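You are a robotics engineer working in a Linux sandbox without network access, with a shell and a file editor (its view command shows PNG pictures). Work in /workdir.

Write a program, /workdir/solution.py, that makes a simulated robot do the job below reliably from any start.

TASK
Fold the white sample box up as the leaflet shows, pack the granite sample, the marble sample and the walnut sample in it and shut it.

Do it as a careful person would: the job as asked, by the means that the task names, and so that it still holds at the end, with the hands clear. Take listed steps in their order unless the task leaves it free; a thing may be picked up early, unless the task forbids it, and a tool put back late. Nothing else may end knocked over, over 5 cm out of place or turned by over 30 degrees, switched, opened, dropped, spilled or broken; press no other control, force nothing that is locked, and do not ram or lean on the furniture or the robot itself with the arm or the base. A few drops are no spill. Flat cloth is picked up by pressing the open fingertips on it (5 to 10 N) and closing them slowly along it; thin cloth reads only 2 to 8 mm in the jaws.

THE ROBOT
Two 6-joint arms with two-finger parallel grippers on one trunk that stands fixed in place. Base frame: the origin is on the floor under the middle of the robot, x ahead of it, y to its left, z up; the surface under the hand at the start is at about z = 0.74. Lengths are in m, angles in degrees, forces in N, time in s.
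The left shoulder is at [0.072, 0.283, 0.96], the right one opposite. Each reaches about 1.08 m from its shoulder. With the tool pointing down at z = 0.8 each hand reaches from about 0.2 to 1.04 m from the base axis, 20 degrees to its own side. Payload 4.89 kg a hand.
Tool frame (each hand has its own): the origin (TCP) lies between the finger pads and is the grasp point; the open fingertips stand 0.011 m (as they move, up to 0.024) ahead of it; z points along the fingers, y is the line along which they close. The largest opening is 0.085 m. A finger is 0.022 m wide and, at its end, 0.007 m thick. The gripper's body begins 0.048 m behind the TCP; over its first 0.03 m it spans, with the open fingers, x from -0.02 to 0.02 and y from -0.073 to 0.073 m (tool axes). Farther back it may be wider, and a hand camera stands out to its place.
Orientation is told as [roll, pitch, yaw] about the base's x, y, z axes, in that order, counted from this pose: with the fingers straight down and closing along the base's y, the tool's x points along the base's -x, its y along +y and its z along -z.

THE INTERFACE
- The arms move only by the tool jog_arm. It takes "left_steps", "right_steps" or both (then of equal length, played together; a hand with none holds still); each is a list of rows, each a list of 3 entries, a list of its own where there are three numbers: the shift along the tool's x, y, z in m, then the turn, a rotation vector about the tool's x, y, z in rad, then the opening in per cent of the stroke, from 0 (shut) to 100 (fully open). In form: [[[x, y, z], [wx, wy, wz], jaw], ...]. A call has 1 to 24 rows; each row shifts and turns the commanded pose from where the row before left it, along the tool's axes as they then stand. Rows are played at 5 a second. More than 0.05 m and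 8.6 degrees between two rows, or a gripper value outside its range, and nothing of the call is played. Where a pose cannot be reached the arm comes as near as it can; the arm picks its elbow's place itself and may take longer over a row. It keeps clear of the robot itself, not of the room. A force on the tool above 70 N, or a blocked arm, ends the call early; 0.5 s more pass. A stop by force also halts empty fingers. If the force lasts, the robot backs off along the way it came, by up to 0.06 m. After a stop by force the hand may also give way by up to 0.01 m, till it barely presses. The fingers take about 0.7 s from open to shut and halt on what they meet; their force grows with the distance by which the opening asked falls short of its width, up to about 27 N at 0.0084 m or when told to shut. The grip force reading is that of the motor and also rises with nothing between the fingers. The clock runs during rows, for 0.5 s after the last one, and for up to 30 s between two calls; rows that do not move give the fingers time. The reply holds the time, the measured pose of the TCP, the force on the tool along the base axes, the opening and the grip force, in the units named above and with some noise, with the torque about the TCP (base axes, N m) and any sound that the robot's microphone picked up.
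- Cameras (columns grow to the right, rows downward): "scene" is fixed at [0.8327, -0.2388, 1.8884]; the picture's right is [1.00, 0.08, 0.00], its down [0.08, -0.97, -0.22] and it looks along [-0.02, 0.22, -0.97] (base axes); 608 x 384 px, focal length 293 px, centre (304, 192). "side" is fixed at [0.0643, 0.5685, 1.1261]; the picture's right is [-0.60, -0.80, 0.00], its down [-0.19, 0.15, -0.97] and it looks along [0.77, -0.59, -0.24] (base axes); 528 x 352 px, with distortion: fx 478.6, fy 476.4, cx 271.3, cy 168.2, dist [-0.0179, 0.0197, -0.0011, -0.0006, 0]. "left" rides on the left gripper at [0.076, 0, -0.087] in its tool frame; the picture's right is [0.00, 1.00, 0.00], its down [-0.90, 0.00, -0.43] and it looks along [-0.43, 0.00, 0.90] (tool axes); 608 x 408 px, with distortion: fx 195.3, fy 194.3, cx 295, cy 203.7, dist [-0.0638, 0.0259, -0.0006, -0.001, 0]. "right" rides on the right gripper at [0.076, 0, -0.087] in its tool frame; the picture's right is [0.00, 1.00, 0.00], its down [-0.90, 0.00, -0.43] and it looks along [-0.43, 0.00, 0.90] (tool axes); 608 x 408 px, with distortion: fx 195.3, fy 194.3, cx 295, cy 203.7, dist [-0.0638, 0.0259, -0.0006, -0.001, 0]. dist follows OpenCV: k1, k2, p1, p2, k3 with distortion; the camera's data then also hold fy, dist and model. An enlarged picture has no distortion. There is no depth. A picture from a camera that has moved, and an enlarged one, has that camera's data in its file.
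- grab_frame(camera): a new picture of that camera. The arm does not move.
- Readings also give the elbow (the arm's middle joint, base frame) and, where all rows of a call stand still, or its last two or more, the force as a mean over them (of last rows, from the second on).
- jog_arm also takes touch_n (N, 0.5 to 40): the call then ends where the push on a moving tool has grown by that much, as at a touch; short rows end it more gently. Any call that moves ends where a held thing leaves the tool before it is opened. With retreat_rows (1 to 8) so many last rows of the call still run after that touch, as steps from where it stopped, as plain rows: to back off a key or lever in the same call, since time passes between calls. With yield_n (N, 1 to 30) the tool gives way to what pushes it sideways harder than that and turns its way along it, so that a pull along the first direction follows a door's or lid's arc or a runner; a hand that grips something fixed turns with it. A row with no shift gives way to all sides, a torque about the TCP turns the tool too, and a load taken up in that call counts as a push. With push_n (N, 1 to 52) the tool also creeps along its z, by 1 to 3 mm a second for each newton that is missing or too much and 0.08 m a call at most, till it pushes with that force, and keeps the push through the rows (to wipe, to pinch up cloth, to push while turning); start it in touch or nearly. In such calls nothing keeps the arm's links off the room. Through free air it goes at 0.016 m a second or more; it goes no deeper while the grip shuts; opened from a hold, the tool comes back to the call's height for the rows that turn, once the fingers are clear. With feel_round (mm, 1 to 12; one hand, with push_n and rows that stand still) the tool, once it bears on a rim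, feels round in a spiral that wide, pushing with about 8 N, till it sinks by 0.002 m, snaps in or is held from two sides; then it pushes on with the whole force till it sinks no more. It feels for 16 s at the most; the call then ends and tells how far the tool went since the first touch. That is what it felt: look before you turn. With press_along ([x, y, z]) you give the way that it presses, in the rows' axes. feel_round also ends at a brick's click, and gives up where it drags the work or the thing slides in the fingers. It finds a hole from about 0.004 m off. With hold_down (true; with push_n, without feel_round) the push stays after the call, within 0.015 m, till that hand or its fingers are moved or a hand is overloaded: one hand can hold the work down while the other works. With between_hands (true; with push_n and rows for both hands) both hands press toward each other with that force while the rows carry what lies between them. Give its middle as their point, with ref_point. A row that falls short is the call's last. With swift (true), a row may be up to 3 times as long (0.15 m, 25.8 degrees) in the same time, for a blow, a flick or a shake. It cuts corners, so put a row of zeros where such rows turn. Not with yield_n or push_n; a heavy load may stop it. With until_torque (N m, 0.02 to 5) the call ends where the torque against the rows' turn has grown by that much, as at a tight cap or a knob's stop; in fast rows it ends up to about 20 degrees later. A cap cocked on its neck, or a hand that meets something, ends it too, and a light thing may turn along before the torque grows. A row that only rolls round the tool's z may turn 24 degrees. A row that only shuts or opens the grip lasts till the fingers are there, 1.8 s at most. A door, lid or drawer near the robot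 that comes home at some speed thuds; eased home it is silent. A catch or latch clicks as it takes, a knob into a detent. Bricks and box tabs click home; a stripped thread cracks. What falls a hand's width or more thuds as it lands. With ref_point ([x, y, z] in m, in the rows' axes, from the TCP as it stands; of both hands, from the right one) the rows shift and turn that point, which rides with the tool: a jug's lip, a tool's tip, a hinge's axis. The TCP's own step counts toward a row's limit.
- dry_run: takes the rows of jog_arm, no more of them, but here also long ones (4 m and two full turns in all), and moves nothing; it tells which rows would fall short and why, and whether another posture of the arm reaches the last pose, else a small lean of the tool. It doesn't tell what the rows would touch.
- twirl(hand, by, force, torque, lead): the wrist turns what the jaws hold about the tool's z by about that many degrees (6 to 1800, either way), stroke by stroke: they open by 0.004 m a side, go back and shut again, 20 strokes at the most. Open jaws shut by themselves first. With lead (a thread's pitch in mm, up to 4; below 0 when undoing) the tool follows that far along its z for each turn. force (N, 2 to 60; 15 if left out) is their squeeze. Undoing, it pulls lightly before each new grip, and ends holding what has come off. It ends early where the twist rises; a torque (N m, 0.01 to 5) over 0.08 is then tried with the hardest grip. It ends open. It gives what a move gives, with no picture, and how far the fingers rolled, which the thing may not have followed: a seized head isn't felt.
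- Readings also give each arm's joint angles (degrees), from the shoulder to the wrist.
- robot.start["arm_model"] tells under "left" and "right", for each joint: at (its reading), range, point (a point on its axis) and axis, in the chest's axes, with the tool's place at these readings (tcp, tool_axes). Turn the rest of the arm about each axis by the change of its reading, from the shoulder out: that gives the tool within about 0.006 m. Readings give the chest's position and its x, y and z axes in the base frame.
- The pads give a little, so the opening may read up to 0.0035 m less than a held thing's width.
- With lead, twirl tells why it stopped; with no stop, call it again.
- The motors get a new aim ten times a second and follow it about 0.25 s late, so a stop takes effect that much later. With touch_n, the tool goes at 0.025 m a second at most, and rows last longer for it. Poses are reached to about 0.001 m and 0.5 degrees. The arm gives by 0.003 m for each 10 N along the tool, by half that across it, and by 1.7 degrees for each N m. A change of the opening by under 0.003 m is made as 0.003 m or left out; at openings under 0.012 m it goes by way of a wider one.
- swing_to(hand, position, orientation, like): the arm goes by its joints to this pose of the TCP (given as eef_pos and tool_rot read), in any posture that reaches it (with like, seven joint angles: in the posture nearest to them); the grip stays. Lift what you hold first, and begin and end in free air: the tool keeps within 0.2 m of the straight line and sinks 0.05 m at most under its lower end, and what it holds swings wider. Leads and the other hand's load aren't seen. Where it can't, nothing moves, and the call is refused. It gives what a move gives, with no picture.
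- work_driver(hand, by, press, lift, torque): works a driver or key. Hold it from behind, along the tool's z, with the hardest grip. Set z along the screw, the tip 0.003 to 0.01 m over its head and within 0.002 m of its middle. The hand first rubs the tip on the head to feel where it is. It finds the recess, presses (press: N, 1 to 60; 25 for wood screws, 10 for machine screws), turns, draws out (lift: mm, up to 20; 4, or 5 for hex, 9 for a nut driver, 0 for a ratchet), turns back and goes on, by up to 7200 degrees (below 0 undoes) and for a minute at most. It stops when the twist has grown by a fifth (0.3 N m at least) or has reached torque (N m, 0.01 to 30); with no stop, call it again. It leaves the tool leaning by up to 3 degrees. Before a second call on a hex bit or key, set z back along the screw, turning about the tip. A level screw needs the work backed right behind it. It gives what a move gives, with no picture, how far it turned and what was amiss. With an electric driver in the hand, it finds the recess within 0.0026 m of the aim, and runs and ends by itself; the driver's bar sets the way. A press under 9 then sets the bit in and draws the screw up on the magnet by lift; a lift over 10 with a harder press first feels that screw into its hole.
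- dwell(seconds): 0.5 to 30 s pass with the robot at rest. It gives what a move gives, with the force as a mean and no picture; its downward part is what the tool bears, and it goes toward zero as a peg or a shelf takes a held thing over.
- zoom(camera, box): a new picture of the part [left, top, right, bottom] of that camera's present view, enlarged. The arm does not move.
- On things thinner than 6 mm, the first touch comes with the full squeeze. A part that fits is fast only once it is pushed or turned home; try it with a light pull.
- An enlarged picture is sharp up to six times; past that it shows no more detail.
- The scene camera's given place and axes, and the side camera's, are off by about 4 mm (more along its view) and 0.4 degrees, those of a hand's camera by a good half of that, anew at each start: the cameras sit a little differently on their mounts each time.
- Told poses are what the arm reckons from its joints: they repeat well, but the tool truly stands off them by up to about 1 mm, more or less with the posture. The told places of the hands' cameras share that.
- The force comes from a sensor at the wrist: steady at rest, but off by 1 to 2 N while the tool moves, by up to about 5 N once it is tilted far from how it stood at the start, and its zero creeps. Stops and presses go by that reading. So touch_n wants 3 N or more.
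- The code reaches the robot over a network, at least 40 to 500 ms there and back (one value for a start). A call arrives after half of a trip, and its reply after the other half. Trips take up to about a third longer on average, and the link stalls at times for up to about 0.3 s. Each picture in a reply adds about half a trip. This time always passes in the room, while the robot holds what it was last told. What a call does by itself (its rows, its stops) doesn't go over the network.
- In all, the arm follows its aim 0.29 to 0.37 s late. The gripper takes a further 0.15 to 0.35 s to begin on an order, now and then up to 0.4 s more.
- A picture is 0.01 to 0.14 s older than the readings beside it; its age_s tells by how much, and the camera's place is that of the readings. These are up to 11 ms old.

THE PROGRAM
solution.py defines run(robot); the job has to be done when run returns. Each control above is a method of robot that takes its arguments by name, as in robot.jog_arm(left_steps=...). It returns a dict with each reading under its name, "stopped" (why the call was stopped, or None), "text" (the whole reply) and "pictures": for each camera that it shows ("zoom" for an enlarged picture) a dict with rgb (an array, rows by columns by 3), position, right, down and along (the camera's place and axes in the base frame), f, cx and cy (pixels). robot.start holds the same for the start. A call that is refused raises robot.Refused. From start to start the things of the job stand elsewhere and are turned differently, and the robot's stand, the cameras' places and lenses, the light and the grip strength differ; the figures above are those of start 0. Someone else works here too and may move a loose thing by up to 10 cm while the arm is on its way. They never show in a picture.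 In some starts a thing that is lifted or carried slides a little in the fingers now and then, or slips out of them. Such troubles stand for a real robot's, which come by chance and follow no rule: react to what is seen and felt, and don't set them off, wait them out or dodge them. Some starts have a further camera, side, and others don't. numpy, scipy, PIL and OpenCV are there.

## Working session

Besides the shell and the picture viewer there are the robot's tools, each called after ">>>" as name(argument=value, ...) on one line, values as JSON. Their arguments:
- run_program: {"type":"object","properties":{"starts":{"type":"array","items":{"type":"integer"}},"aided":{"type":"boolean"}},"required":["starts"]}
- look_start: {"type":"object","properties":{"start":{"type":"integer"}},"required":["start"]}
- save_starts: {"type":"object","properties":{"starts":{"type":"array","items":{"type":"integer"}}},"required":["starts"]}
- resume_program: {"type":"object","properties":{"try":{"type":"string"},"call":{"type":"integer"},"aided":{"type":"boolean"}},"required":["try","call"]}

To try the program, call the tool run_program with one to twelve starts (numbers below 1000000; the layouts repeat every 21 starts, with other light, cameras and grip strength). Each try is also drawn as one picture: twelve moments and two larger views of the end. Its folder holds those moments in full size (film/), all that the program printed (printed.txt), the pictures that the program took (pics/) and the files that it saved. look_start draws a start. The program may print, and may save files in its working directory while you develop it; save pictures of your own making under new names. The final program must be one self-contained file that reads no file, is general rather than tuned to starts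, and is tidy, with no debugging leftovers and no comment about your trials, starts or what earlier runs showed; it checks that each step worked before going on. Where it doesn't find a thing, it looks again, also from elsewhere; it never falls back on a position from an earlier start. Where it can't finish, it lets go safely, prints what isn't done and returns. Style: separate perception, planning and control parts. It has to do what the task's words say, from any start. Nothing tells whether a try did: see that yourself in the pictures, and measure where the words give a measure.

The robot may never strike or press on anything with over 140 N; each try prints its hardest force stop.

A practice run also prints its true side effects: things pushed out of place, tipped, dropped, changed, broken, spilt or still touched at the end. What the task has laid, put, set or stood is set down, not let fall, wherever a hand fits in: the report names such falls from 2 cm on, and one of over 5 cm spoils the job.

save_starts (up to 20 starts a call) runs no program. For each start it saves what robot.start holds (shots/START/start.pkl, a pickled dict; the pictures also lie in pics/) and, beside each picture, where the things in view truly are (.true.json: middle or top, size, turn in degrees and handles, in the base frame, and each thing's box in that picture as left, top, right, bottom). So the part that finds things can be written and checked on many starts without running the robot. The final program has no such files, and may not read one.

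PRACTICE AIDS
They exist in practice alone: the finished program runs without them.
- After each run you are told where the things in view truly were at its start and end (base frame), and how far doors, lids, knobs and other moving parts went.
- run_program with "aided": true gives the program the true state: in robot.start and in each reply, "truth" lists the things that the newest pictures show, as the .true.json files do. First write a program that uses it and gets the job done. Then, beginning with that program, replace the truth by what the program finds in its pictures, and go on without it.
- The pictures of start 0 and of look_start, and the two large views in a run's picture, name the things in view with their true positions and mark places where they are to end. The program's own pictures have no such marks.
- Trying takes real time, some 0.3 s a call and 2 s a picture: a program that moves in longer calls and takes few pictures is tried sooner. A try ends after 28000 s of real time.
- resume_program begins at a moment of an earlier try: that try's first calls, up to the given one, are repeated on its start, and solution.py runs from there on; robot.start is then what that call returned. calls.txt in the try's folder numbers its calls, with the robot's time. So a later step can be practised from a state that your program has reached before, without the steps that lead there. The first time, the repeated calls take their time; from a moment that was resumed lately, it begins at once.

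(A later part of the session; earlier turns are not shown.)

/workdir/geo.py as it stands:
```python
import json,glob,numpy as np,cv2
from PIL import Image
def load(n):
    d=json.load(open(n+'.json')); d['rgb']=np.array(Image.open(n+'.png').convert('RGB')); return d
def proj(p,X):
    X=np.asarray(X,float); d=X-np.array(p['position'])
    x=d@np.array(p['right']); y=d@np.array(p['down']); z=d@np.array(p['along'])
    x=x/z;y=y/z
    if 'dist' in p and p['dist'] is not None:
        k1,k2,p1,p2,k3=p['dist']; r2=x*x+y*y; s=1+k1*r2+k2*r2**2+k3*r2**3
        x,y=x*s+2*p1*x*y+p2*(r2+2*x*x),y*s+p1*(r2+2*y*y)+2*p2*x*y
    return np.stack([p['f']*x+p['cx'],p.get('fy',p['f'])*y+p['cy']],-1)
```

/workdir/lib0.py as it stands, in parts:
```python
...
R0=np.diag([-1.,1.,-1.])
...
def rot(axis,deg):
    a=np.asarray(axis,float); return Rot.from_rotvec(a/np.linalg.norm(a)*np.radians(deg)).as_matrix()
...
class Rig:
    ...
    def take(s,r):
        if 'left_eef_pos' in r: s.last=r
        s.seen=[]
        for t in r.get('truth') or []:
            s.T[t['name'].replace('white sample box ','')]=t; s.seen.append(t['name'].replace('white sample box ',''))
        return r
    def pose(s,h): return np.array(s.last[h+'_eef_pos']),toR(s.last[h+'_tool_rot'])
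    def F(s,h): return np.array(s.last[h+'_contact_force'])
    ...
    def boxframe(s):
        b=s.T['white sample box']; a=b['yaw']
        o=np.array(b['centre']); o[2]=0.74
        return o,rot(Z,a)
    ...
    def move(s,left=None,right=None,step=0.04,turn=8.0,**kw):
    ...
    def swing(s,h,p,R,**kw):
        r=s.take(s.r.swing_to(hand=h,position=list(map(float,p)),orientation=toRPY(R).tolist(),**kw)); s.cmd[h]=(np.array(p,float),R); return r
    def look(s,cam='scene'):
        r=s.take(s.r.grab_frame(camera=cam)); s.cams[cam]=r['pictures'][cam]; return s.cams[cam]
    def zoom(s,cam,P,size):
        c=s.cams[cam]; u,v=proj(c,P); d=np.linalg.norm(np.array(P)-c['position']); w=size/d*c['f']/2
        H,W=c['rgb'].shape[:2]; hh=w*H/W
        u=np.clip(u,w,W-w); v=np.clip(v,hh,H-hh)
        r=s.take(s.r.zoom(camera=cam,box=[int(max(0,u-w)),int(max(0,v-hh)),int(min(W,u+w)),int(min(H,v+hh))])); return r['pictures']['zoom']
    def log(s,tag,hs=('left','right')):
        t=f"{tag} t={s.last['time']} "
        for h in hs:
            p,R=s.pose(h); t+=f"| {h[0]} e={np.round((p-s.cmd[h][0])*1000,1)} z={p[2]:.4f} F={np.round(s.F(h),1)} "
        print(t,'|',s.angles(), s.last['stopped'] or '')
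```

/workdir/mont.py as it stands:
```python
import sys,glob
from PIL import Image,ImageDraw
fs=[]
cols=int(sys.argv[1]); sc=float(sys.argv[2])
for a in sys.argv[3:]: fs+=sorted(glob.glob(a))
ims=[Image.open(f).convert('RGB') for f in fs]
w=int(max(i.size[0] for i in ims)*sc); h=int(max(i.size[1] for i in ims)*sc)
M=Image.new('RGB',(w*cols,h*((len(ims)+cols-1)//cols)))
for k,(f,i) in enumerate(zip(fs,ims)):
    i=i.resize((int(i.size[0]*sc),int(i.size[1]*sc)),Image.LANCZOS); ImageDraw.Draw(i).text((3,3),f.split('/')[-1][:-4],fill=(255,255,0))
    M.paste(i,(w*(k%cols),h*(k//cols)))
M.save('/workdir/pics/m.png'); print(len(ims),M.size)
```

View /workdir/pics/m.png

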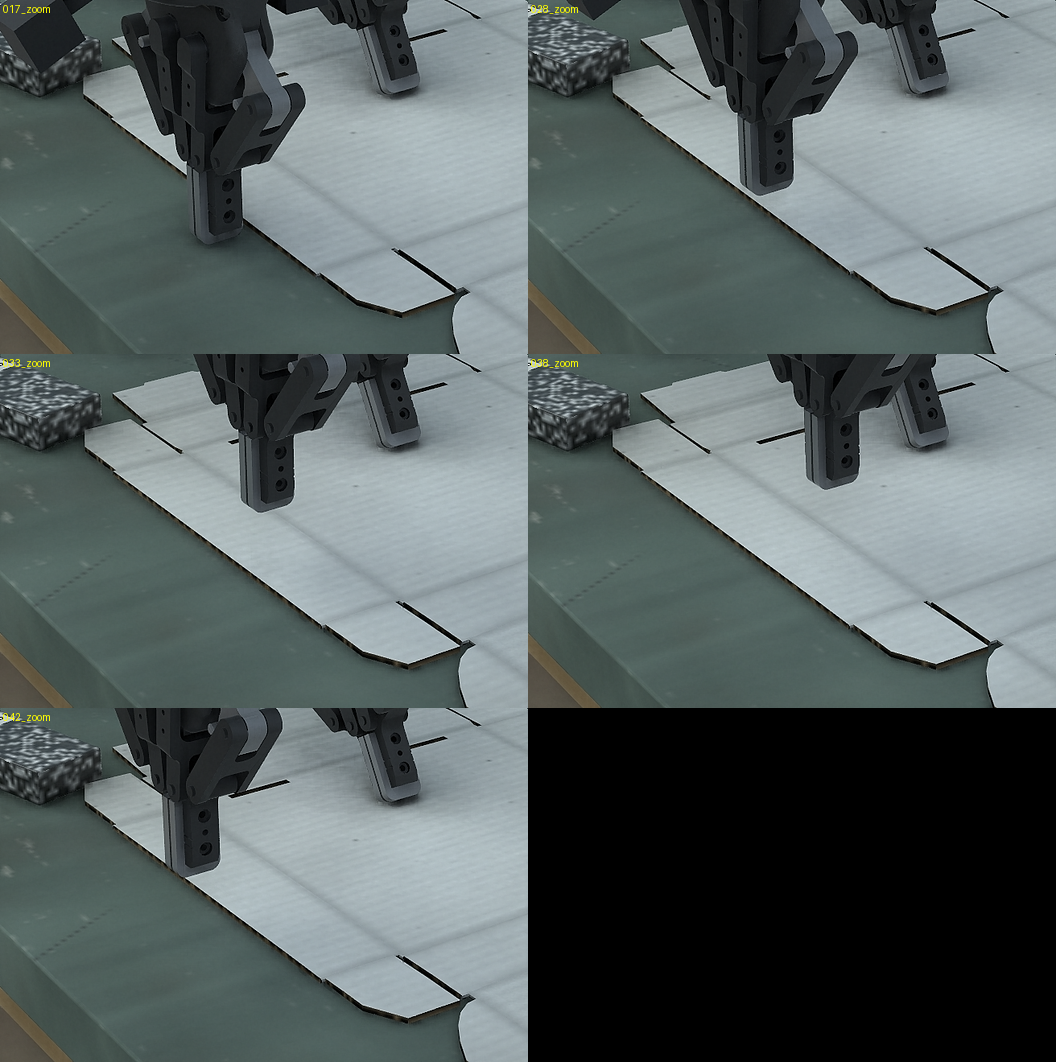

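View /workdir/runs/003_start10/film.png

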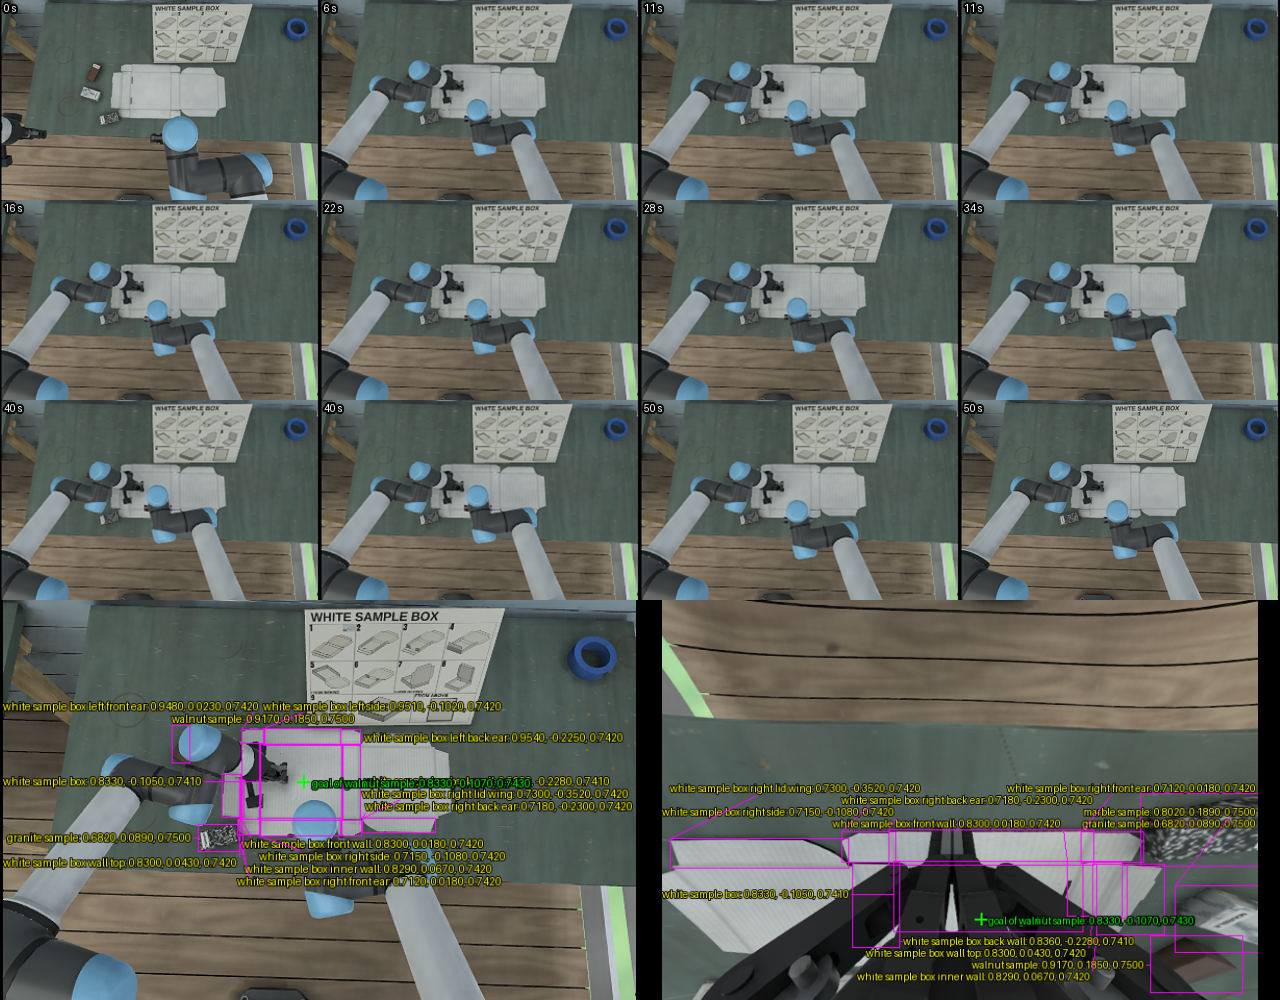

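```bash
cd /workdir; cat > e1.py <<'E'
def run(robot):
    g=Rig(robot); g.look('side')
    o,B=g.boxframe(); W=lambda u,v,z:o+B@np.array([u,v,z])/1000
    D=B@rot(Z,180)@R0   # tool down, x along +u
    RL=rot(B@X,35)@D
    if (RL@Z)[1]>0: RL=rot(B@X,-35)@D
    RR=rot(B@Y,4)@rot(Z,90)@D   # camera toward +v, top leaning to +u
    sgn=np.sign((RR@Y)@(B@X))
    def tcp(u,v,z,R=RR): return W(u,v,z)-R@np.array([0,sgn*0.0425,0.011])
    g.move(left=[(W(-20,-50,120),RL,0)],right=[(tcp(146,40,150),RR,100)])
    g.move(left=[(W(-20,-50,35),RL)],right=[(tcp(146,40,10),RR)])
    r=g.move(right=[(tcp(146,40,-8),RR)],step=0.002,touch_n=3)
    g.log('touch')
    z0=(g.cmd['right'][0]-tcp(146,40,0))[2]*1000; print('z0',z0)
    r=g.move(left=[(W(-20,-50,5),RL)],step=0.003,touch_n=10)
    p,R=g.cmd['left']; g.move(left=[(p-Z*0.008,R)],step=0.003); g.log('press')
    z0+=0.5
    g.zoom('side',W(130,30,20),0.25)
    for u in (141,140,139,138,137,136):
        g.move(right=[(tcp(u,40,z0),RR)]*3); g.log(f'in{u}')
    for a in [1,2,3,4,6,8,10,15,20,30,40,50,60,70,80,90]:
        rr=43.1-3.6
        g.move(right=[(tcp(96.5+rr*np.cos(np.radians(a)),40,z0+43.1*np.sin(np.radians(a))),RR)],step=0.002); g.move(right=[g.cmd['right']]*2); g.log(f'arc{a}',['right'])
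        if a in(30,60,90): g.zoom('side',W(130,30,20),0.25)
    p,R=g.cmd['right']; g.move(right=[(p+B@X*0.03+Z*0.01,R)],step=0.005); g.log('release')
    g.take(robot.dwell(seconds=5)); g.log('dwell')
    g.zoom('side',W(130,30,20),0.25)
E
cat lib0.py e1.py > solution.py
```

```text
(no output)
```

>>> run_program(starts=[10], aided=true)

```text
start 10: the program ran to its end; ended at 69 s after 51 calls; force stops 0; side effects: sample box is still touched; picture: runs/004_start10/film.png
truly, at the start (base frame, m): white sample box middle [0.832, -0.105, 0.741], turned -179.0 degrees; granite sample middle [0.682, 0.089, 0.75], turned -164.0 degrees; white sample box inside top [0.832, -0.107, 0.743], turned -179.0 degrees; marble sample middle [0.802, 0.189, 0.75], turned -17.0 degrees; walnut sample middle [0.917, 0.185, 0.75], turned 68.0 degrees; white sample box right back ear middle [0.716, -0.23, 0.741], turned to 0.0 degrees (shut 90.0, open 0.0); white sample box right side middle [0.713, -0.107, 0.741], turned to 0.0 degrees (shut 90.0, open 0.0); white sample box right lid wing middle [0.727, -0.351, 0.741], turned to 0.0 degrees (shut 90.0, open 0.0); white sample box right front ear middle [0.712, 0.018, 0.741], turned to 0.0 degrees (shut 90.0, open 0.0); white sample box back wall middle [0.833, -0.229, 0.741], turned to -0.0 degrees (shut 90.0, open 0.0); white sample box lid middle [0.835, -0.347, 0.741], turned to 0.0 degrees (shut 90.0, open 0.0)
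truly, at the end (base frame, m): white sample box middle [0.832, -0.105, 0.741], turned -179.0 degrees; granite sample middle [0.682, 0.089, 0.75], turned -164.0 degrees; white sample box inside top [0.832, -0.107, 0.743], turned -179.0 degrees; marble sample middle [0.802, 0.189, 0.75], turned -17.0 degrees; walnut sample middle [0.917, 0.185, 0.75], turned 68.0 degrees; white sample box front wall middle [0.83, 0.018, 0.741], turned to 0.0 degrees (shut 90.0, open 0.0); white sample box right side middle [0.714, -0.107, 0.741], turned to 0.0 degrees (shut 90.0, open 0.0); white sample box wall top middle [0.83, 0.043, 0.741], turned to -0.0 degrees (shut 90.0, open 0.0); white sample box right back ear middle [0.716, -0.23, 0.742], turned to 0.0 degrees (shut 90.0, open 0.0); white sample box left side middle [0.95, -0.104, 0.741], turned to 0.0 degrees (shut 90.0, open 0.0); white sample box left front ear middle [0.948, 0.022, 0.742], turned to 0.0 degrees (shut 90.0, open 0.0); white sample box inner wall middle [0.829, 0.067, 0.742], turned to -0.0 degrees (shut 90.0, open 0.0); white sample box back wall middle [0.834, -0.229, 0.741], turned to 0.0 degrees (shut 90.0, open 0.0); white sample box right front ear middle [0.712, 0.018, 0.742], turned to 0.0 degrees (shut 90.0, open 0.0); white sample box left back ear middle [0.952, -0.226, 0.741], turned to 0.0 degrees (shut 90.0, open 0.0); white sample box right lid wing middle [0.727, -0.351, 0.741], turned to 0.0 degrees (shut 90.0, open 0.0)
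truly, parts that move: white sample box right back ear turns from 90 (shut) to 0 (open) degrees: 0 at the start, 0 to 0 on the way, 0 at the end; white sample box right side turns from 90 (shut) to 0 (open) degrees: 0 at the start, 0 to 0 on the way, 0 at the end; white sample box right lid wing turns from 90 (shut) to 0 (open) degrees: 0 at the start, 0 to 0 on the way, 0 at the end; white sample box right front ear turns from 90 (shut) to 0 (open) degrees: 0 at the start, 0 to 0 on the way, 0 at the end; white sample box back wall turns from 90 (shut) to 0 (open) degrees: -0 at the start, -0 to -0 on the way, 0 at the end; white sample box lid turns from 90 (shut) to 0 (open) degrees: 0 at the start, 0 to 0 on the way, -0 at the end; white sample box front wall turns from 90 (shut) to 0 (open) degrees: -0 at the start, -0 to -0 on the way, 0 at the end; white sample box wall top turns from 90 (shut) to 0 (open) degrees: 0 at the start, 0 to 0 on the way, -0 at the end
0.741] y-179.0 t0  
in138 t=17.0 | l e=[0.1 0.2 6.6] z=0.7637 F=[-2.5  1.8 14. ] | r e=[-0.4  0.4  1.3] z=0.7562 F=[-0.7  0.1  1.7]  | box [0.832, -0.105, 0.741] y-179.0 t0  
in137 t=18.4 | l e=[0.1 0.2 6.6] z=0.7637 F=[-2.8  1.4 13.9] | r e=[-1.3  0.4  1.4] z=0.7563 F=[-2.9 -0.2  2.7]  | box [0.832, -0.105, 0.741] y-179.0 t0  
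in136 t=19.8 | l e=[0.1 0.2 6.6] z=0.7637 F=[-2.   1.5 13.6] | r e=[-1.   0.4  1.9] z=0.7568 F=[-3.8 -0.6  4.5]  | box [0.832, -0.105, 0.741] y-179.0 t0  
arc1 t=22.1 | r e=[-1.   0.4  1.4] z=0.7571 F=[-2.5 -0.2  2.7]  | box [0.832, -0.105, 0.741] y-179.0 t0  
arc2 t=24.4 | r e=[-1.1  0.4  0.7] z=0.7571 F=[-2.5 -0.7  2.5]  | box [0.832, -0.105, 0.741] y-179.0 t0  
arc3 t=26.6 | r e=[-0.6  0.4  0.1] z=0.7573 F=[-0.8  0.1  0.1]  | box [0.832, -0.105, 0.741] y-179.0 t0  
arc4 t=28.8 | r e=[ 0.2  0.4 -0. ] z=0.7579 F=[-1.   0.1 -0.4]  | box [0.832, -0.105, 0.741] y-179.0 t0  
arc6 t=31.0 | r e=[-0.2 -0.3 -0.5] z=0.7589 F=[-0.8  0.3  0. ]  | box [0.832, -0.105, 0.741] y-179.0 t0  
arc8 t=33.3 | r e=[-0.1 -0.3  0. ] z=0.7609 F=[-0.6  0.8 -0.1]  | box [0.832, -0.105, 0.741] y-179.0 t0  
arc10 t=35.6 | r e=[-0.1 -0.4 -0.1] z=0.7623 F=[-0.7  0.5 -0.4]  | box [0.832, -0.105, 0.741] y-179.0 t0  
arc15 t=38.0 | r e=[-0.1 -0.3 -0.3] z=0.7658 F=[-0.6  0.3  0. ]  | box [0.832, -0.105, 0.741] y-179.0 t0  
arc20 t=40.4 | r e=[-0.4 -0.3 -0.4] z=0.7692 F=[-0.9  0.6  0. ]  | box [0.832, -0.105, 0.741] y-179.0 t0  
arc30 t=43.3 | r e=[-0.4 -0.2 -0. ] z=0.7764 F=[-0.5  0.1 -0.4]  | box [0.832, -0.105, 0.741] y-179.0 t0  
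arc40 t=46.4 | r e=[-0.5  0.3 -0.1] z=0.7825 F=[-0.9  0.3  0.1]  | box [0.832, -0.105, 0.741] y-179.0 t0  
arc50 t=49.1 | r e=[-0.7  0.3  0.2] z=0.7881 F=[0.  0.5 0. ]  | box [0.832, -0.105, 0.741] y-179.0 t0  
arc60 t=52.0 | r e=[-0.5 -0.1 -0.1] z=0.7921 F=[-1.   0.3 -0.1]  | box [0.832, -0.105, 0.741] y-179.0 t0  
arc70 t=55.0 | r e=[-0.7  0.1  0.2] z=0.7956 F=[-1.1  0.4  0.5]  | box [0.832, -0.105, 0.741] y-179.0 t0  
arc80 t=57.8 | r e=[-0.4  0.5  0.3] z=0.7976 F=[-0.6  0.2  0.6]  | box [0.832, -0.105, 0.741] y-179.0 t0  
arc90 t=60.6 | r e=[-0.6  0.1 -0.4] z=0.7976 F=[-0.8  0.5  0.3]  | box [0.832, -0.105, 0.741] y-179.0 t0  
release t=63.1 | l e=[0.5 0.1 6.6] z=0.7637 F=[-1.   0.8 13.7] | r e=[-0.4 -0.2 -0.4] z=0.8076 F=[-0.7 -0.1 -0.1]  | box [0.832, -0.105, 0.741] y-179.0 t0  
dwell t=68.8 | l e=[0.5 0.1 6.6] z=0.7637 F=[-1.5  0.9 13.9] | r e=[-0.3 -0.1 -0.3] z=0.8077 F=[-0.8 -0.2 -0.2]  | box [0.832, -0.105, 0.741] y-179.0 t0
```

```bash
cd /workdir; head -8 runs/004_start10/printed.txt | cut -c1-180; python3 mont.py 2 1 'runs/004_start10/pics/*zoom.png'; python3 - <<'E'
from PIL import Image
im=Image.open('/workdir/pics/m.png'); im.crop((0,0,1056,354)).save('/workdir/pics/m.png')
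E
```

```text
touch t=7.3 | l e=[-0.1  0.3  0.2] z=0.7752 F=[1.  1.5 0.4] | r e=[0. 0. 0.] z=0.7544 F=[-0.2  0.6  1.4]  | box [0.832, -0.105, 0.741] y-179.0 t0  stopped in row 7 (right hand): th
z0 0.462145313016582
press t=10.9 | l e=[0.  0.2 6.6] z=0.7637 F=[-3.1  1.8 13.7] | r e=[-0.3  0.   0.3] z=0.7547 F=[-0.5  0.2  0.9]  | box [0.832, -0.105, 0.741] y-179.0 t0  
in141 t=12.5 | l e=[0.1 0.2 6.6] z=0.7637 F=[-2.6  1.9 14.1] | r e=[-0.1  0.2  0.1] z=0.7550 F=[-1.3  0.4  0.1]  | box [0.832, -0.105, 0.741] y-179.0 t0  
in140 t=14.0 | l e=[0.1 0.2 6.6] z=0.7637 F=[-2.8  1.7 14. ] | r e=[-0.2  0.2  0.6] z=0.7555 F=[-0.8  0.4  0.3]  | box [0.832, -0.105, 0.741] y-179.0 t0  
in139 t=15.4 | l e=[0.1 0.2 6.6] z=0.7637 F=[-2.5  1.9 14.1] | r e=[-0.5  0.2  0. ] z=0.7549 F=[-0.6  0.2  0.3]  | box [0.832, -0.105, 0.741] y-179.0 t0  
in138 t=17.0 | l e=[0.1 0.2 6.6] z=0.7637 F=[-2.5  1.8 14. ] | r e=[-0.4  0.4  1.3] z=0.7562 F=[-0.7  0.1  1.7]  | box [0.832, -0.105, 0.741] y-179.0 t0  
in137 t=18.4 | l e=[0.1 0.2 6.6] z=0.7637 F=[-2.8  1.4 13.9] | r e=[-1.3  0.4  1.4] z=0.7563 F=[-2.9 -0.2  2.7]  | box [0.832, -0.105, 0.741] y-179.0 t0  
5 (1056, 1062)
```

View /workdir/pics/m.png

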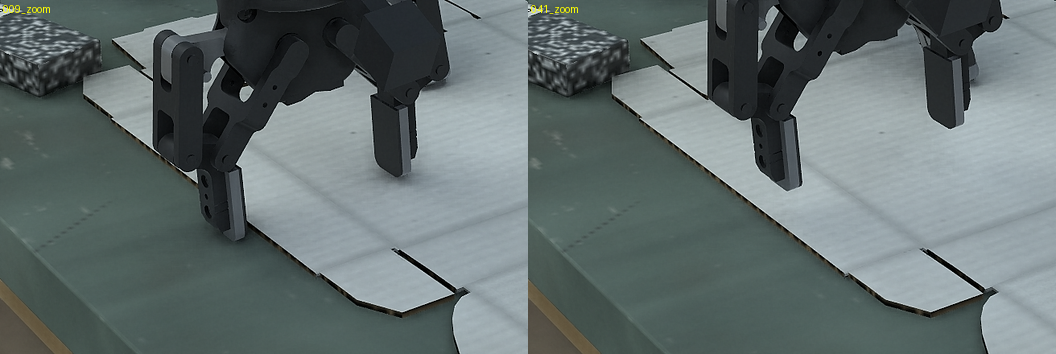

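```bash
cd /workdir; cat > e1.py <<'E'
def run(robot):
    g=Rig(robot); c=g.look('side')
    P=np.array(c['position'])+0.42*np.array(c['along'])
    a=np.array(c['along']); a[2]=0; a/=np.linalg.norm(a)
    al=np.array(c['along']); dn=np.array(c['down'])
    R=np.stack([al,np.cross(dn,al),dn],1)
    R=Rot.from_matrix(R).as_matrix()
    g.swing('left',P,R); g.move(left=[(P,R,15)]*4); g.zoom('side',P,0.08)
    g.move(left=[(P,R,0)]*4); g.zoom('side',P,0.08);g.zoom('side',P-dn*0.04,0.25)
    R=R@rot(Z,90); g.swing('left',P,R); g.zoom('side',P,0.08); g.zoom('side',P-dn*0.04,0.25)
    Q=np.array([0.72,-0.62,0.80])
    g.move(right=[(Q+Z*0.1,R0,0),(Q,R0)])
    for ax,angs in ((X,[0,5,10,20,30,45,60]),(Y,[-5,-10,-20,-30,-45,-60])):
        for t in angs:
            R=rot(ax,t)@R0
            q=Q.copy(); q[2]=0.74+0.034
            g.move(right=[(Q,R),(q,R)])
            q[2]=0.745; g.move(right=[(q,R)],step=0.0015,touch_n=3)
            out=[]
            for k in range(2):
                p,R1=g.cmd['right']; g.move(right=[(p-Z*0.001,R1)]*3); out.append((g.pose('right')[0][2]-0.74,g.F('right')[2]))
            d=g.pose('right')[1].T@(-Z)
            print(ax,t,'dir',d,[(round(z*1000,2),float(f)) for z,f in out])
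            g.move(right=[(Q,R)])
E
cat lib0.py e1.py > solution.py
```

```text
(no output)
```

>>> run_program(starts=[10])

```text
start 10: the program crashed; ended at 0 s after 2 calls; force stops 0; side effects: none; picture: runs/005_start10/film.png
truly, at the start (base frame, m): white sample box middle [0.832, -0.105, 0.741], turned -179.0 degrees; granite sample middle [0.682, 0.089, 0.75], turned -164.0 degrees; white sample box inside top [0.832, -0.107, 0.743], turned -179.0 degrees; marble sample middle [0.802, 0.189, 0.75], turned -17.0 degrees; walnut sample middle [0.917, 0.185, 0.75], turned 68.0 degrees; white sample box right back ear middle [0.716, -0.23, 0.741], turned to 0.0 degrees (shut 90.0, open 0.0); white sample box right side middle [0.713, -0.107, 0.741], turned to 0.0 degrees (shut 90.0, open 0.0); white sample box right lid wing middle [0.727, -0.351, 0.741], turned to 0.0 degrees (shut 90.0, open 0.0); white sample box right front ear middle [0.712, 0.018, 0.741], turned to 0.0 degrees (shut 90.0, open 0.0); white sample box back wall middle [0.833, -0.229, 0.741], turned to -0.0 degrees (shut 90.0, open 0.0); white sample box lid middle [0.835, -0.347, 0.741], turned to 0.0 degrees (shut 90.0, open 0.0)
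truly, at the end (base frame, m): white sample box middle [0.832, -0.105, 0.741], turned -179.0 degrees; granite sample middle [0.682, 0.089, 0.75], turned -164.0 degrees; white sample box inside top [0.832, -0.107, 0.743], turned -179.0 degrees; marble sample middle [0.802, 0.189, 0.75], turned -17.0 degrees; walnut sample middle [0.917, 0.185, 0.75], turned 68.0 degrees; white sample box right back ear middle [0.716, -0.23, 0.741], turned to 0.0 degrees (shut 90.0, open 0.0); white sample box right side middle [0.713, -0.107, 0.741], turned to 0.0 degrees (shut 90.0, open 0.0); white sample box right lid wing middle [0.727, -0.351, 0.741], turned to 0.0 degrees (shut 90.0, open 0.0); white sample box right front ear middle [0.712, 0.018, 0.741], turned to 0.0 degrees (shut 90.0, open 0.0); white sample box back wall middle [0.833, -0.229, 0.741], turned to -0.0 degrees (shut 90.0, open 0.0); white sample box lid middle [0.835, -0.347, 0.741], turned to 0.0 degrees (shut 90.0, open 0.0)
truly, parts that move: white sample box right back ear turns from 90 (shut) to 0 (open) degrees: 0 at the start, 0 to 0 on the way, 0 at the end; white sample box right side turns from 90 (shut) to 0 (open) degrees: 0 at the start, 0 to 0 on the way, 0 at the end; white sample box right lid wing turns from 90 (shut) to 0 (open) degrees: 0 at the start, 0 to 0 on the way, 0 at the end; white sample box right front ear turns from 90 (shut) to 0 (open) degrees: 0 at the start, 0 to 0 on the way, 0 at the end; white sample box back wall turns from 90 (shut) to 0 (open) degrees: -0 at the start, -0 to -0 on the way, -0 at the end; white sample box lid turns from 90 (shut) to 0 (open) degrees: 0 at the start, 0 to 0 on the way, 0 at the end
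Traceback (most recent call last):
  File "solution.py", line 92, in run
    g.swing('left',P,R); g.move(left=[(P,R,15)]*4); g.zoom('side',P,0.08)
    ~~~~~~~^^^^^^^^^^^^
  File "solution.py", line 72, in swing
    r=s.take(s.r.swing_to(hand=h,position=list(map(float,p)),orientation=toRPY(R).tolist(),**kw)); s.cmd[h]=(np.array(p,float),R); return r
             ~~~~~~~~~~~~^^^^^^^^^^^^^^^^^^^^^^^^^^^^^^^^^^^^^^^^^^^^^^^^^^^^^^^^^^^^^^^^^^^^^^^
Refused: it found no way there; nothing moved
```

```bash
cd /workdir; python3 - <<'E'
s=open('e1.py').read()
a=s.index("    P=np.array(c['position'])"); b=s.index("    Q=np.array")
s=s[:a]+'''    P=np.array([0.8,-0.1,0.80])
    g.move(right=[(P,R0,15)]); g.move(right=[(P,R0,15)]*4); g.look('right'); g.zoom('right',P-Z*0.01,0.07)
    al=np.array(P-c['position']); yaw=np.degrees(np.arctan2(al[1],al[0])); print(c['position'],yaw)
    g.move(right=[(P,rot(Z,yaw)@R0,15)]); g.zoom('side',P,0.13)
    g.move(right=[(P,rot(Z,yaw+90)@R0,0)]); g.zoom('side',P,0.13)
'''+s[b:]
open('e1.py','w').write(s)
E
cat lib0.py e1.py > solution.py
```

```text
(no output)
```

>>> run_program(starts=[10], aided=true)

```text
start 10: the program ran to its end; ended at 117 s after 75 calls; force stops 0; side effects: none; picture: runs/006_start10/film.png
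truly, at the start (base frame, m): white sample box middle [0.832, -0.105, 0.741], turned -179.0 degrees; granite sample middle [0.682, 0.089, 0.75], turned -164.0 degrees; white sample box inside top [0.832, -0.107, 0.743], turned -179.0 degrees; marble sample middle [0.802, 0.189, 0.75], turned -17.0 degrees; walnut sample middle [0.917, 0.185, 0.75], turned 68.0 degrees; white sample box right back ear middle [0.716, -0.23, 0.741], turned to 0.0 degrees (shut 90.0, open 0.0); white sample box right side middle [0.713, -0.107, 0.741], turned to 0.0 degrees (shut 90.0, open 0.0); white sample box right lid wing middle [0.727, -0.351, 0.741], turned to 0.0 degrees (shut 90.0, open 0.0); white sample box right front ear middle [0.712, 0.018, 0.741], turned to 0.0 degrees (shut 90.0, open 0.0); white sample box back wall middle [0.833, -0.229, 0.741], turned to -0.0 degrees (shut 90.0, open 0.0); white sample box lid middle [0.835, -0.347, 0.741], turned to 0.0 degrees (shut 90.0, open 0.0)
truly, at the end (base frame, m): white sample box middle [0.832, -0.105, 0.741], turned -179.0 degrees; granite sample middle [0.682, 0.089, 0.75], turned -164.0 degrees; white sample box inside top [0.832, -0.107, 0.743], turned -179.0 degrees; marble sample middle [0.802, 0.189, 0.75], turned -17.0 degrees; walnut sample middle [0.917, 0.185, 0.75], turned 68.0 degrees; white sample box lid flap middle [0.837, -0.46, 0.741], turned to 0.0 degrees (shut 90.0, open 0.0); white sample box right lid wing middle [0.727, -0.351, 0.741], turned to 0.0 degrees (shut 90.0, open 0.0); white sample box lid middle [0.835, -0.347, 0.741], turned to 0.0 degrees (shut 90.0, open 0.0); white sample box left lid wing middle [0.944, -0.348, 0.741], turned to 0.0 degrees (shut 90.0, open 0.0); white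 sample box right back ear middle [0.716, -0.23, 0.741], turned to 0.0 degrees (shut 90.0, open 0.0); white sample box back wall middle [0.833, -0.229, 0.741], turned to -0.0 degrees (shut 90.0, open 0.0); white sample box right front ear middle [0.712, 0.018, 0.741], turned to 0.0 degrees (shut 90.0, open 0.0)
truly, parts that move: white sample box right back ear turns from 90 (shut) to 0 (open) degrees: 0 at the start, 0 to 0 on the way, 0 at the end; white sample box right side turns from 90 (shut) to 0 (open) degrees: 0 at the start, 0 to 0 on the way, 0 at the end; white sample box right lid wing turns from 90 (shut) to 0 (open) degrees: 0 at the start, 0 to 0 on the way, 0 at the end; white sample box right front ear turns from 90 (shut) to 0 (open) degrees: 0 at the start, 0 to 0 on the way, 0 at the end; white sample box back wall turns from 90 (shut) to 0 (open) degrees: -0 at the start, -0 to -0 on the way, -0 at the end; white sample box lid turns from 90 (shut) to 0 (open) degrees: 0 at the start, 0 to 0 on the way, 0 at the end; white sample box front wall turns from 90 (shut) to 0 (open) degrees: -0 at the start, -0 to -0 on the way, -0 at the end; white sample box wall top turns from 90 (shut) to 0 (open) degrees: 0 at the start, 0 to 0 on the way, 0 at the end
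[ 0.2852 -0.8856  1.1894] 56.76336232125767
[1. 0. 0.] 0 dir [0. 0. 1.] [(np.float64(24.3), 3.0), (np.float64(24.3), 5.2)]
[1. 0. 0.] 5 dir [-0.     -0.0837  0.9965] [(np.float64(24.6), 3.2), (np.float64(24.6), 4.9)]
[1. 0. 0.] 10 dir [ 0.0017 -0.1788  0.9839] [(np.float64(24.6), 3.2), (np.float64(24.6), 5.5)]
[1. 0. 0.] 20 dir [ 0.     -0.3387  0.9409] [(np.float64(24.4), 2.6), (np.float64(24.3), 4.7)]
[1. 0. 0.] 30 dir [ 0.0035 -0.506   0.8625] [(np.float64(23.1), 2.3), (np.float64(23.1), 4.4)]
[1. 0. 0.] 45 dir [ 0.     -0.7046  0.7096] [(np.float64(20.5), 1.4), (np.float64(20.5), 4.4)]
[1. 0. 0.] 60 dir [ 0.     -0.8625  0.506 ] [(np.float64(22.2), 1.2), (np.float64(22.0), 2.3)]
[0. 1. 0.] -5 dir [ 0.0837 -0.0035  0.9965] [(np.float64(25.2), 3.6), (np.float64(25.1), 5.7)]
[0. 1. 0.] -10 dir [0.1754 0.0017 0.9845] [(np.float64(25.9), 3.6), (np.float64(25.9), 5.7)]
[0. 1. 0.] -20 dir [ 0.3404 -0.0016  0.9403] [(np.float64(26.5), 3.4), (np.float64(26.5), 5.5)]
[0. 1. 0.] -30 dir [0.5045 0.0015 0.8634] [(np.float64(26.7), 3.8), (np.float64(26.7), 6.0)]
[0. 1. 0.] -45 dir [0.7108 0.0025 0.7034] [(np.float64(24.9), 4.5), (np.float64(24.8), 6.6)]
[0. 1. 0.] -60 dir [ 0.8625 -0.0026  0.506 ] [(np.float64(33.3), 3.5), (np.float64(32.8), 5.3)]
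```

```bash
cd /workdir; python3 mont.py 3 1 'runs/006_start10/pics/*zoom.png'
```

```text
3 (1824, 410)
```

View /workdir/pics/m.png

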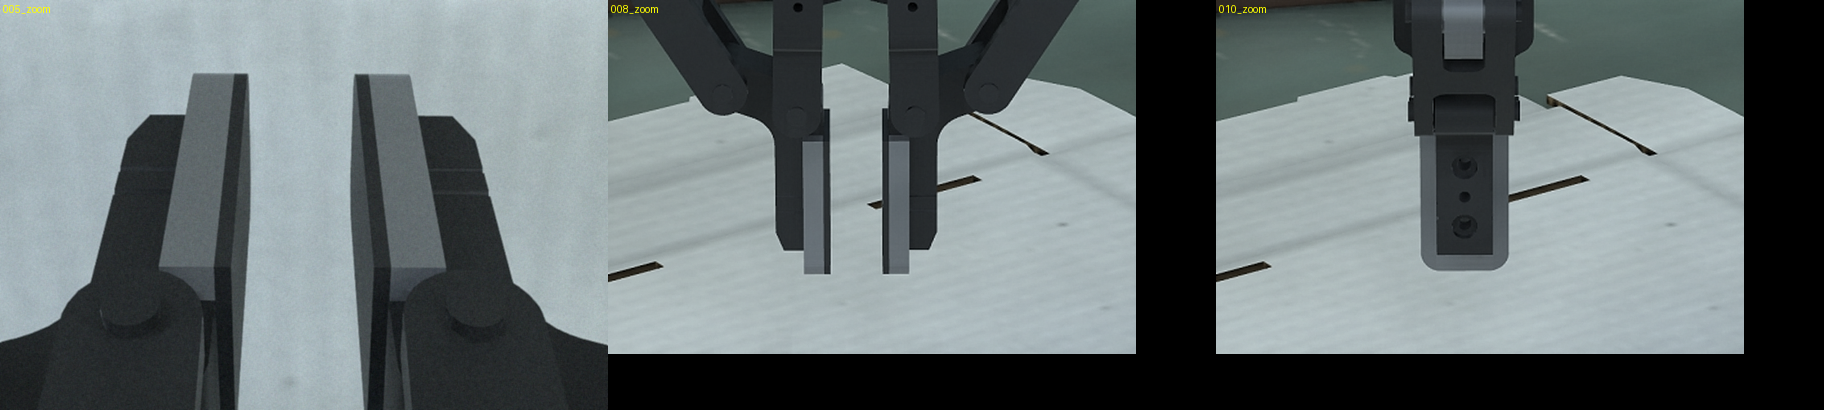

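```bash
cd /workdir; cat >> lib0.py <<'E'
_LOG=open('log.txt','w')
_print=print
def print(*a,**k):
    _print(*a,**k,file=_LOG); _LOG.flush()
E
cat > e1.py <<'E'
def run(robot):
    g=Rig(robot); g.look('side')
    o,B=g.boxframe(); W=lambda u,v,z:o+B@np.array([u,v,z])/1000
    D=B@rot(Z,180)@R0   # tool down, x along +u
    RL=rot(B@X,35)@D
    if (RL@Z)[1]>0: RL=rot(B@X,-35)@D
    RR=D
    def tcp(u,v,z,R=RR): return W(u,v,z)-R@np.array([-0.011,0,0.0243])
    g.move(left=[(W(-20,-50,120),RL,0)],right=[(tcp(146,40,150),RR,0)])
    g.move(left=[(W(-20,-50,35),RL)],right=[(tcp(146,40,5),RR)])
    r=g.move(left=[(W(-20,-50,5),RL)],step=0.003,touch_n=10)
    p,R=g.cmd['left']; g.move(left=[(p-Z*0.008,R)],step=0.003); g.log('press')
    g.look('side')
    def L(t):
        p=B.T@(g.pose('right')[0]+RR@np.array([-0.011,0,0.0243])-o)*1000
        print(t,np.round(p[[0,2]],1),'F',np.round((B.T@g.F('right'))[[0,2]],1),'FL',np.round((B.T@g.F('left'))[[0,2]],1),g.T['right side']['now'],g.T['white sample box']['centre'])
    for k in range(4):
        th=np.radians(g.T['right side']['now'])
        ue=96.5+43.1*np.cos(th)+1.5*np.sin(th)
        g.move(right=[(tcp(ue+3,40,-0.5),RR)]*3); L('down')
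        for d in (0,1.5,3):
            g.move(right=[(tcp(ue-d,40,-0.3),RR)]*3); L(f'in{d}')
        for dz in (1,2,3,4,6):
            t2=np.arcsin(np.sin(th)+dz/43.1); u2=96.5+43.1*np.cos(t2)+1.5*np.sin(t2)
            g.move(right=[(tcp(u2-3,40,dz),RR)]*3); L(f'up{dz}')
        g.move(right=[(tcp(ue+4,40,dz),RR)]*3); L('off')
    g.zoom('side',W(130,30,20),0.25)
E
cat lib0.py e1.py > solution.py
```

```text
(no output)
```

>>> run_program(starts=[10], aided=true)

```text
start 10: the program ran to its end; ended at 67 s after 47 calls; force stops 0; side effects: sample box is still touched; picture: runs/007_start10/film.png
truly, at the start (base frame, m): white sample box middle [0.832, -0.105, 0.741], turned -179.0 degrees; granite sample middle [0.682, 0.089, 0.75], turned -164.0 degrees; white sample box inside top [0.832, -0.107, 0.743], turned -179.0 degrees; marble sample middle [0.802, 0.189, 0.75], turned -17.0 degrees; walnut sample middle [0.917, 0.185, 0.75], turned 68.0 degrees; white sample box right back ear middle [0.716, -0.23, 0.741], turned to 0.0 degrees (shut 90.0, open 0.0); white sample box right side middle [0.713, -0.107, 0.741], turned to 0.0 degrees (shut 90.0, open 0.0); white sample box right lid wing middle [0.727, -0.351, 0.741], turned to 0.0 degrees (shut 90.0, open 0.0); white sample box right front ear middle [0.712, 0.018, 0.741], turned to 0.0 degrees (shut 90.0, open 0.0); white sample box back wall middle [0.833, -0.229, 0.741], turned to -0.0 degrees (shut 90.0, open 0.0); white sample box lid middle [0.835, -0.347, 0.741], turned to 0.0 degrees (shut 90.0, open 0.0)
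truly, at the end (base frame, m): white sample box middle [0.834, -0.106, 0.741], turned -179.0 degrees; granite sample middle [0.682, 0.089, 0.75], turned -164.0 degrees; white sample box inside top [0.834, -0.107, 0.743], turned -179.0 degrees; marble sample middle [0.802, 0.189, 0.75], turned -17.0 degrees; walnut sample middle [0.917, 0.185, 0.75], turned 68.0 degrees; white sample box right side middle [0.715, -0.108, 0.742], turned to 1.3 degrees (shut 90.0, open 0.0); white sample box front wall middle [0.831, 0.018, 0.742], turned to 0.0 degrees (shut 90.0, open 0.0); white sample box right back ear middle [0.718, -0.231, 0.742], turned to 0.0 degrees (shut 90.0, open 0.0); white sample box wall top middle [0.83, 0.043, 0.742], turned to -0.0 degrees (shut 90.0, open 0.0); white sample box left side middle [0.952, -0.103, 0.742], turned to 0.0 degrees (shut 90.0, open 0.0); white sample box left front ear middle [0.949, 0.022, 0.742], turned to 0.0 degrees (shut 90.0, open 0.0); white sample box inner wall middle [0.83, 0.067, 0.742], turned to -0.0 degrees (shut 90.0, open 0.0); white sample box right front ear middle [0.713, 0.017, 0.742], turned to 0.0 degrees (shut 90.0, open 0.0); white sample box back wall middle [0.836, -0.229, 0.741], turned to 0.0 degrees (shut 90.0, open 0.0); white sample box left back ear middle [0.954, -0.225, 0.742], turned to 0.0 degrees (shut 90.0, open 0.0); white sample box right lid wing middle [0.73, -0.352, 0.742], turned to 0.0 degrees (shut 90.0, open 0.0)
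truly, parts that move: white sample box right back ear turns from 90 (shut) to 0 (open) degrees: 0 at the start, 0 to 0 on the way, 0 at the end; white sample box right side turns from 90 (shut) to 0 (open) degrees: 0 at the start, 0 to 2 on the way, 1.3 at the end; white sample box right lid wing turns from 90 (shut) to 0 (open) degrees: 0 at the start, 0 to 0 on the way, 0 at the end; white sample box right front ear turns from 90 (shut) to 0 (open) degrees: 0 at the start, 0 to 0 on the way, 0 at the end; white sample box back wall turns from 90 (shut) to 0 (open) degrees: -0 at the start, -0 to -0 on the way, 0 at the end; white sample box lid turns from 90 (shut) to 0 (open) degrees: 0 at the start, 0 to 0 on the way, 0 at the end; white sample box front wall turns from 90 (shut) to 0 (open) degrees: -0 at the start, -0 to -0 on the way, 0 at the end; white sample box wall top turns from 90 (shut) to 0 (open) degrees: 0 at the start, 0 to 0 on the way, -0 at the end
```

```bash
cd /workdir; cat $(ls -d runs/*|tail -1)/log.txt
```

```text
press t=8.7 | l e=[-0.4 -0.1  7. ] z=0.7637 F=[-3.   1.8 14.8] | r e=[-0.1 -0.1  0.5] z=0.7698 F=[-0.5  0.9  0.4]  | box [0.832, -0.105, 0.741] y-179.0 t0  
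down [142.8   0.1] F [0.3 0.6] FL [ 2.9 14.8] 0.0 [0.832, -0.105, 0.741]
in0 [140.3   0.3] F [0.7 0.1] FL [ 2.8 14.7] 0.0 [0.832, -0.105, 0.741]
in1.5 [139.4   0. ] F [4.  1.5] FL [ 2.5 14.4] -0.0 [0.832, -0.105, 0.741]
in3 [138.2   0.3] F [4.3 0.6] FL [ 0.5 14.3] -0.0 [0.833, -0.105, 0.741]
up1 [138.1   0.7] F [ 3.7 -0.8] FL [ 0.3 14.4] 0.5 [0.833, -0.105, 0.741]
up2 [138.1   1.1] F [ 3.5 -1. ] FL [ 0.1 14.4] 1.2 [0.833, -0.105, 0.741]
up3 [138.1   2.2] F [ 3.4 -0.9] FL [-0.1 14.5] 1.8 [0.833, -0.105, 0.741]
up4 [138.1   3.7] F [3.8 0.1] FL [-0.3 14.4] 1.8 [0.833, -0.105, 0.741]
up6 [136.4   6.4] F [ 0.8 -0.3] FL [-0.2 14.5] 1.3 [0.833, -0.105, 0.741]
off [144.    6.8] F [0.1 0.5] FL [-0.3 14.5] 1.3 [0.833, -0.105, 0.741]
down [142.8  -0.1] F [0.6 2.7] FL [-0.2 14.4] 1.3 [0.833, -0.105, 0.741]
in0 [140.    0.1] F [1.2 0.6] FL [ 0.1 14. ] 1.3 [0.833, -0.105, 0.741]
in1.5 [138.3   0.1] F [2.4 2.2] FL [-0.2 14.5] 1.3 [0.833, -0.105, 0.741]
in3 [138.1   0.1] F [6.1 3.9] FL [-0.8 13.8] 1.2 [0.833, -0.105, 0.741]
up1 [138.1   0.2] F [5.1 1.1] FL [-0.5 14.2] 1.3 [0.833, -0.105, 0.741]
up2 [138.    0.3] F [ 4.2 -0.7] FL [-0.6 14. ] 1.4 [0.833, -0.105, 0.741]
up3 [137.8   1.4] F [ 4.1 -0.1] FL [-0.8 14.2] 1.7 [0.833, -0.106, 0.741]
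up4 [137.7   2.2] F [ 4.5 -1.4] FL [-0.6 14.2] 1.7 [0.833, -0.106, 0.741]
up6 [136.2   5.4] F [ 0.8 -0.4] FL [-0.8 14.1] 1.3 [0.833, -0.106, 0.741]
off [142.9   5.8] F [-0.8  0.3] FL [-1.1 14.5] 1.3 [0.833, -0.106, 0.741]
down [142.1  -0.1] F [1.4 4.1] FL [-1.2 14.5] 1.3 [0.833, -0.106, 0.741]
in0 [139.2   0. ] F [1.1 2.3] FL [-1.1 14. ] 1.3 [0.833, -0.106, 0.741]
in1.5 [137.8  -0.1] F [1.8 2.6] FL [-0.9 13.9] 1.3 [0.833, -0.106, 0.741]
in3 [137.5  -0.1] F [4.6 2.6] FL [-1.5 13.8] 1.2 [0.833, -0.106, 0.741]
up1 [137.5   0. ] F [4.6 1.6] FL [-1.4 13.9] 1.2 [0.833, -0.106, 0.741]
up2 [137.4   0. ] F [ 4.2 -0.9] FL [-1.4 14.4] 1.3 [0.833, -0.106, 0.741]
up3 [137.5   1.1] F [ 3.8 -0.1] FL [-1.  13.8] 1.4 [0.833, -0.106, 0.741]
up4 [137.4   2.1] F [3.4 0. ] FL [-1.7 13.9] 1.6 [0.833, -0.106, 0.741]
up6 [135.8   5.5] F [0.4 0.3] FL [-1.2 13.9] 1.3 [0.833, -0.106, 0.741]
off [143.6   5.9] F [-0.   0.4] FL [-1.2 14. ] 1.3 [0.833, -0.106, 0.741]
down [142.6   0.1] F [1.1 2.8] FL [-1.3 13.9] 1.3 [0.833, -0.106, 0.741]
in0 [139.4   0.2] F [1.7 1.7] FL [-1.4 14. ] 1.3 [0.833, -0.106, 0.741]
in1.5 [137.9  -0.1] F [2.5 2.6] FL [-1.5 14. ] 1.3 [0.833, -0.106, 0.741]
in3 [137.5  -0.1] F [5.6 3.6] FL [-1.8 13.5] 1.2 [0.833, -0.106, 0.741]
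up1 [137.4   0. ] F [5.7 1.9] FL [-1.7 13.8] 1.3 [0.833, -0.106, 0.741]
up2 [137.4   0. ] F [ 4.8 -0.8] FL [-1.5 14. ] 1.3 [0.833, -0.106, 0.741]
up3 [137.5   2. ] F [3.3 0. ] FL [-1.6 14. ] 1.8 [0.833, -0.106, 0.741]
up4 [137.3   2.3] F [ 5.2 -1.4] FL [-1.9 13.9] 2.0 [0.834, -0.106, 0.741]
up6 [135.9   5.2] F [1.  0.6] FL [-1.9 14.1] 1.3 [0.834, -0.106, 0.741]
off [143.6   5.8] F [0.5 0.2] FL [-1.5 14.1] 1.3 [0.834, -0.106, 0.741]
```

```bash
cd /workdir; ls; python3 - <<'E'
from geo import *
# top-down views of several starts with a metric grid
ims=[]
for s in [9,10,6,8,13,7]:
    p=load(f'shots/{s}/pics/000_scene')
    S=400
    y,x=np.meshgrid(np.arange(0.75,-0.85,-1/S),np.arange(1.4,0.45,-1/S))
    q=proj(p,np.stack([x,y,0*x+0.74],-1)).astype(np.float32)
    im=cv2.remap(p['rgb'],q[...,0],q[...,1],cv2.INTER_LINEAR)
    for xx in np.arange(0.5,1.4,0.1):
        r=int((1.4-xx)*S); cv2.line(im,(0,r),(12,r),(255,255,0)); cv2.putText(im,f'{xx:.1f}',(12,r+4),0,0.35,(255,255,0))
        for yy in np.arange(-0.8,0.8,0.1): cv2.circle(im,(int((0.75-yy)*S),r),1,(255,0,0) if abs(yy)<0.01 else (255,255,0),-1)
    cv2.putText(im,str(s),(300,15),0,0.5,(255,255,0))
    ims.append(im)
Image.fromarray(np.vstack([np.hstack(ims[i:i+2]) for i in (0,2,4)])).save('pics/m.png')
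E
```

```text
e1.py
geo.py
lib0.py
mont.py
pics
runs
shots
solution.py
start0
```

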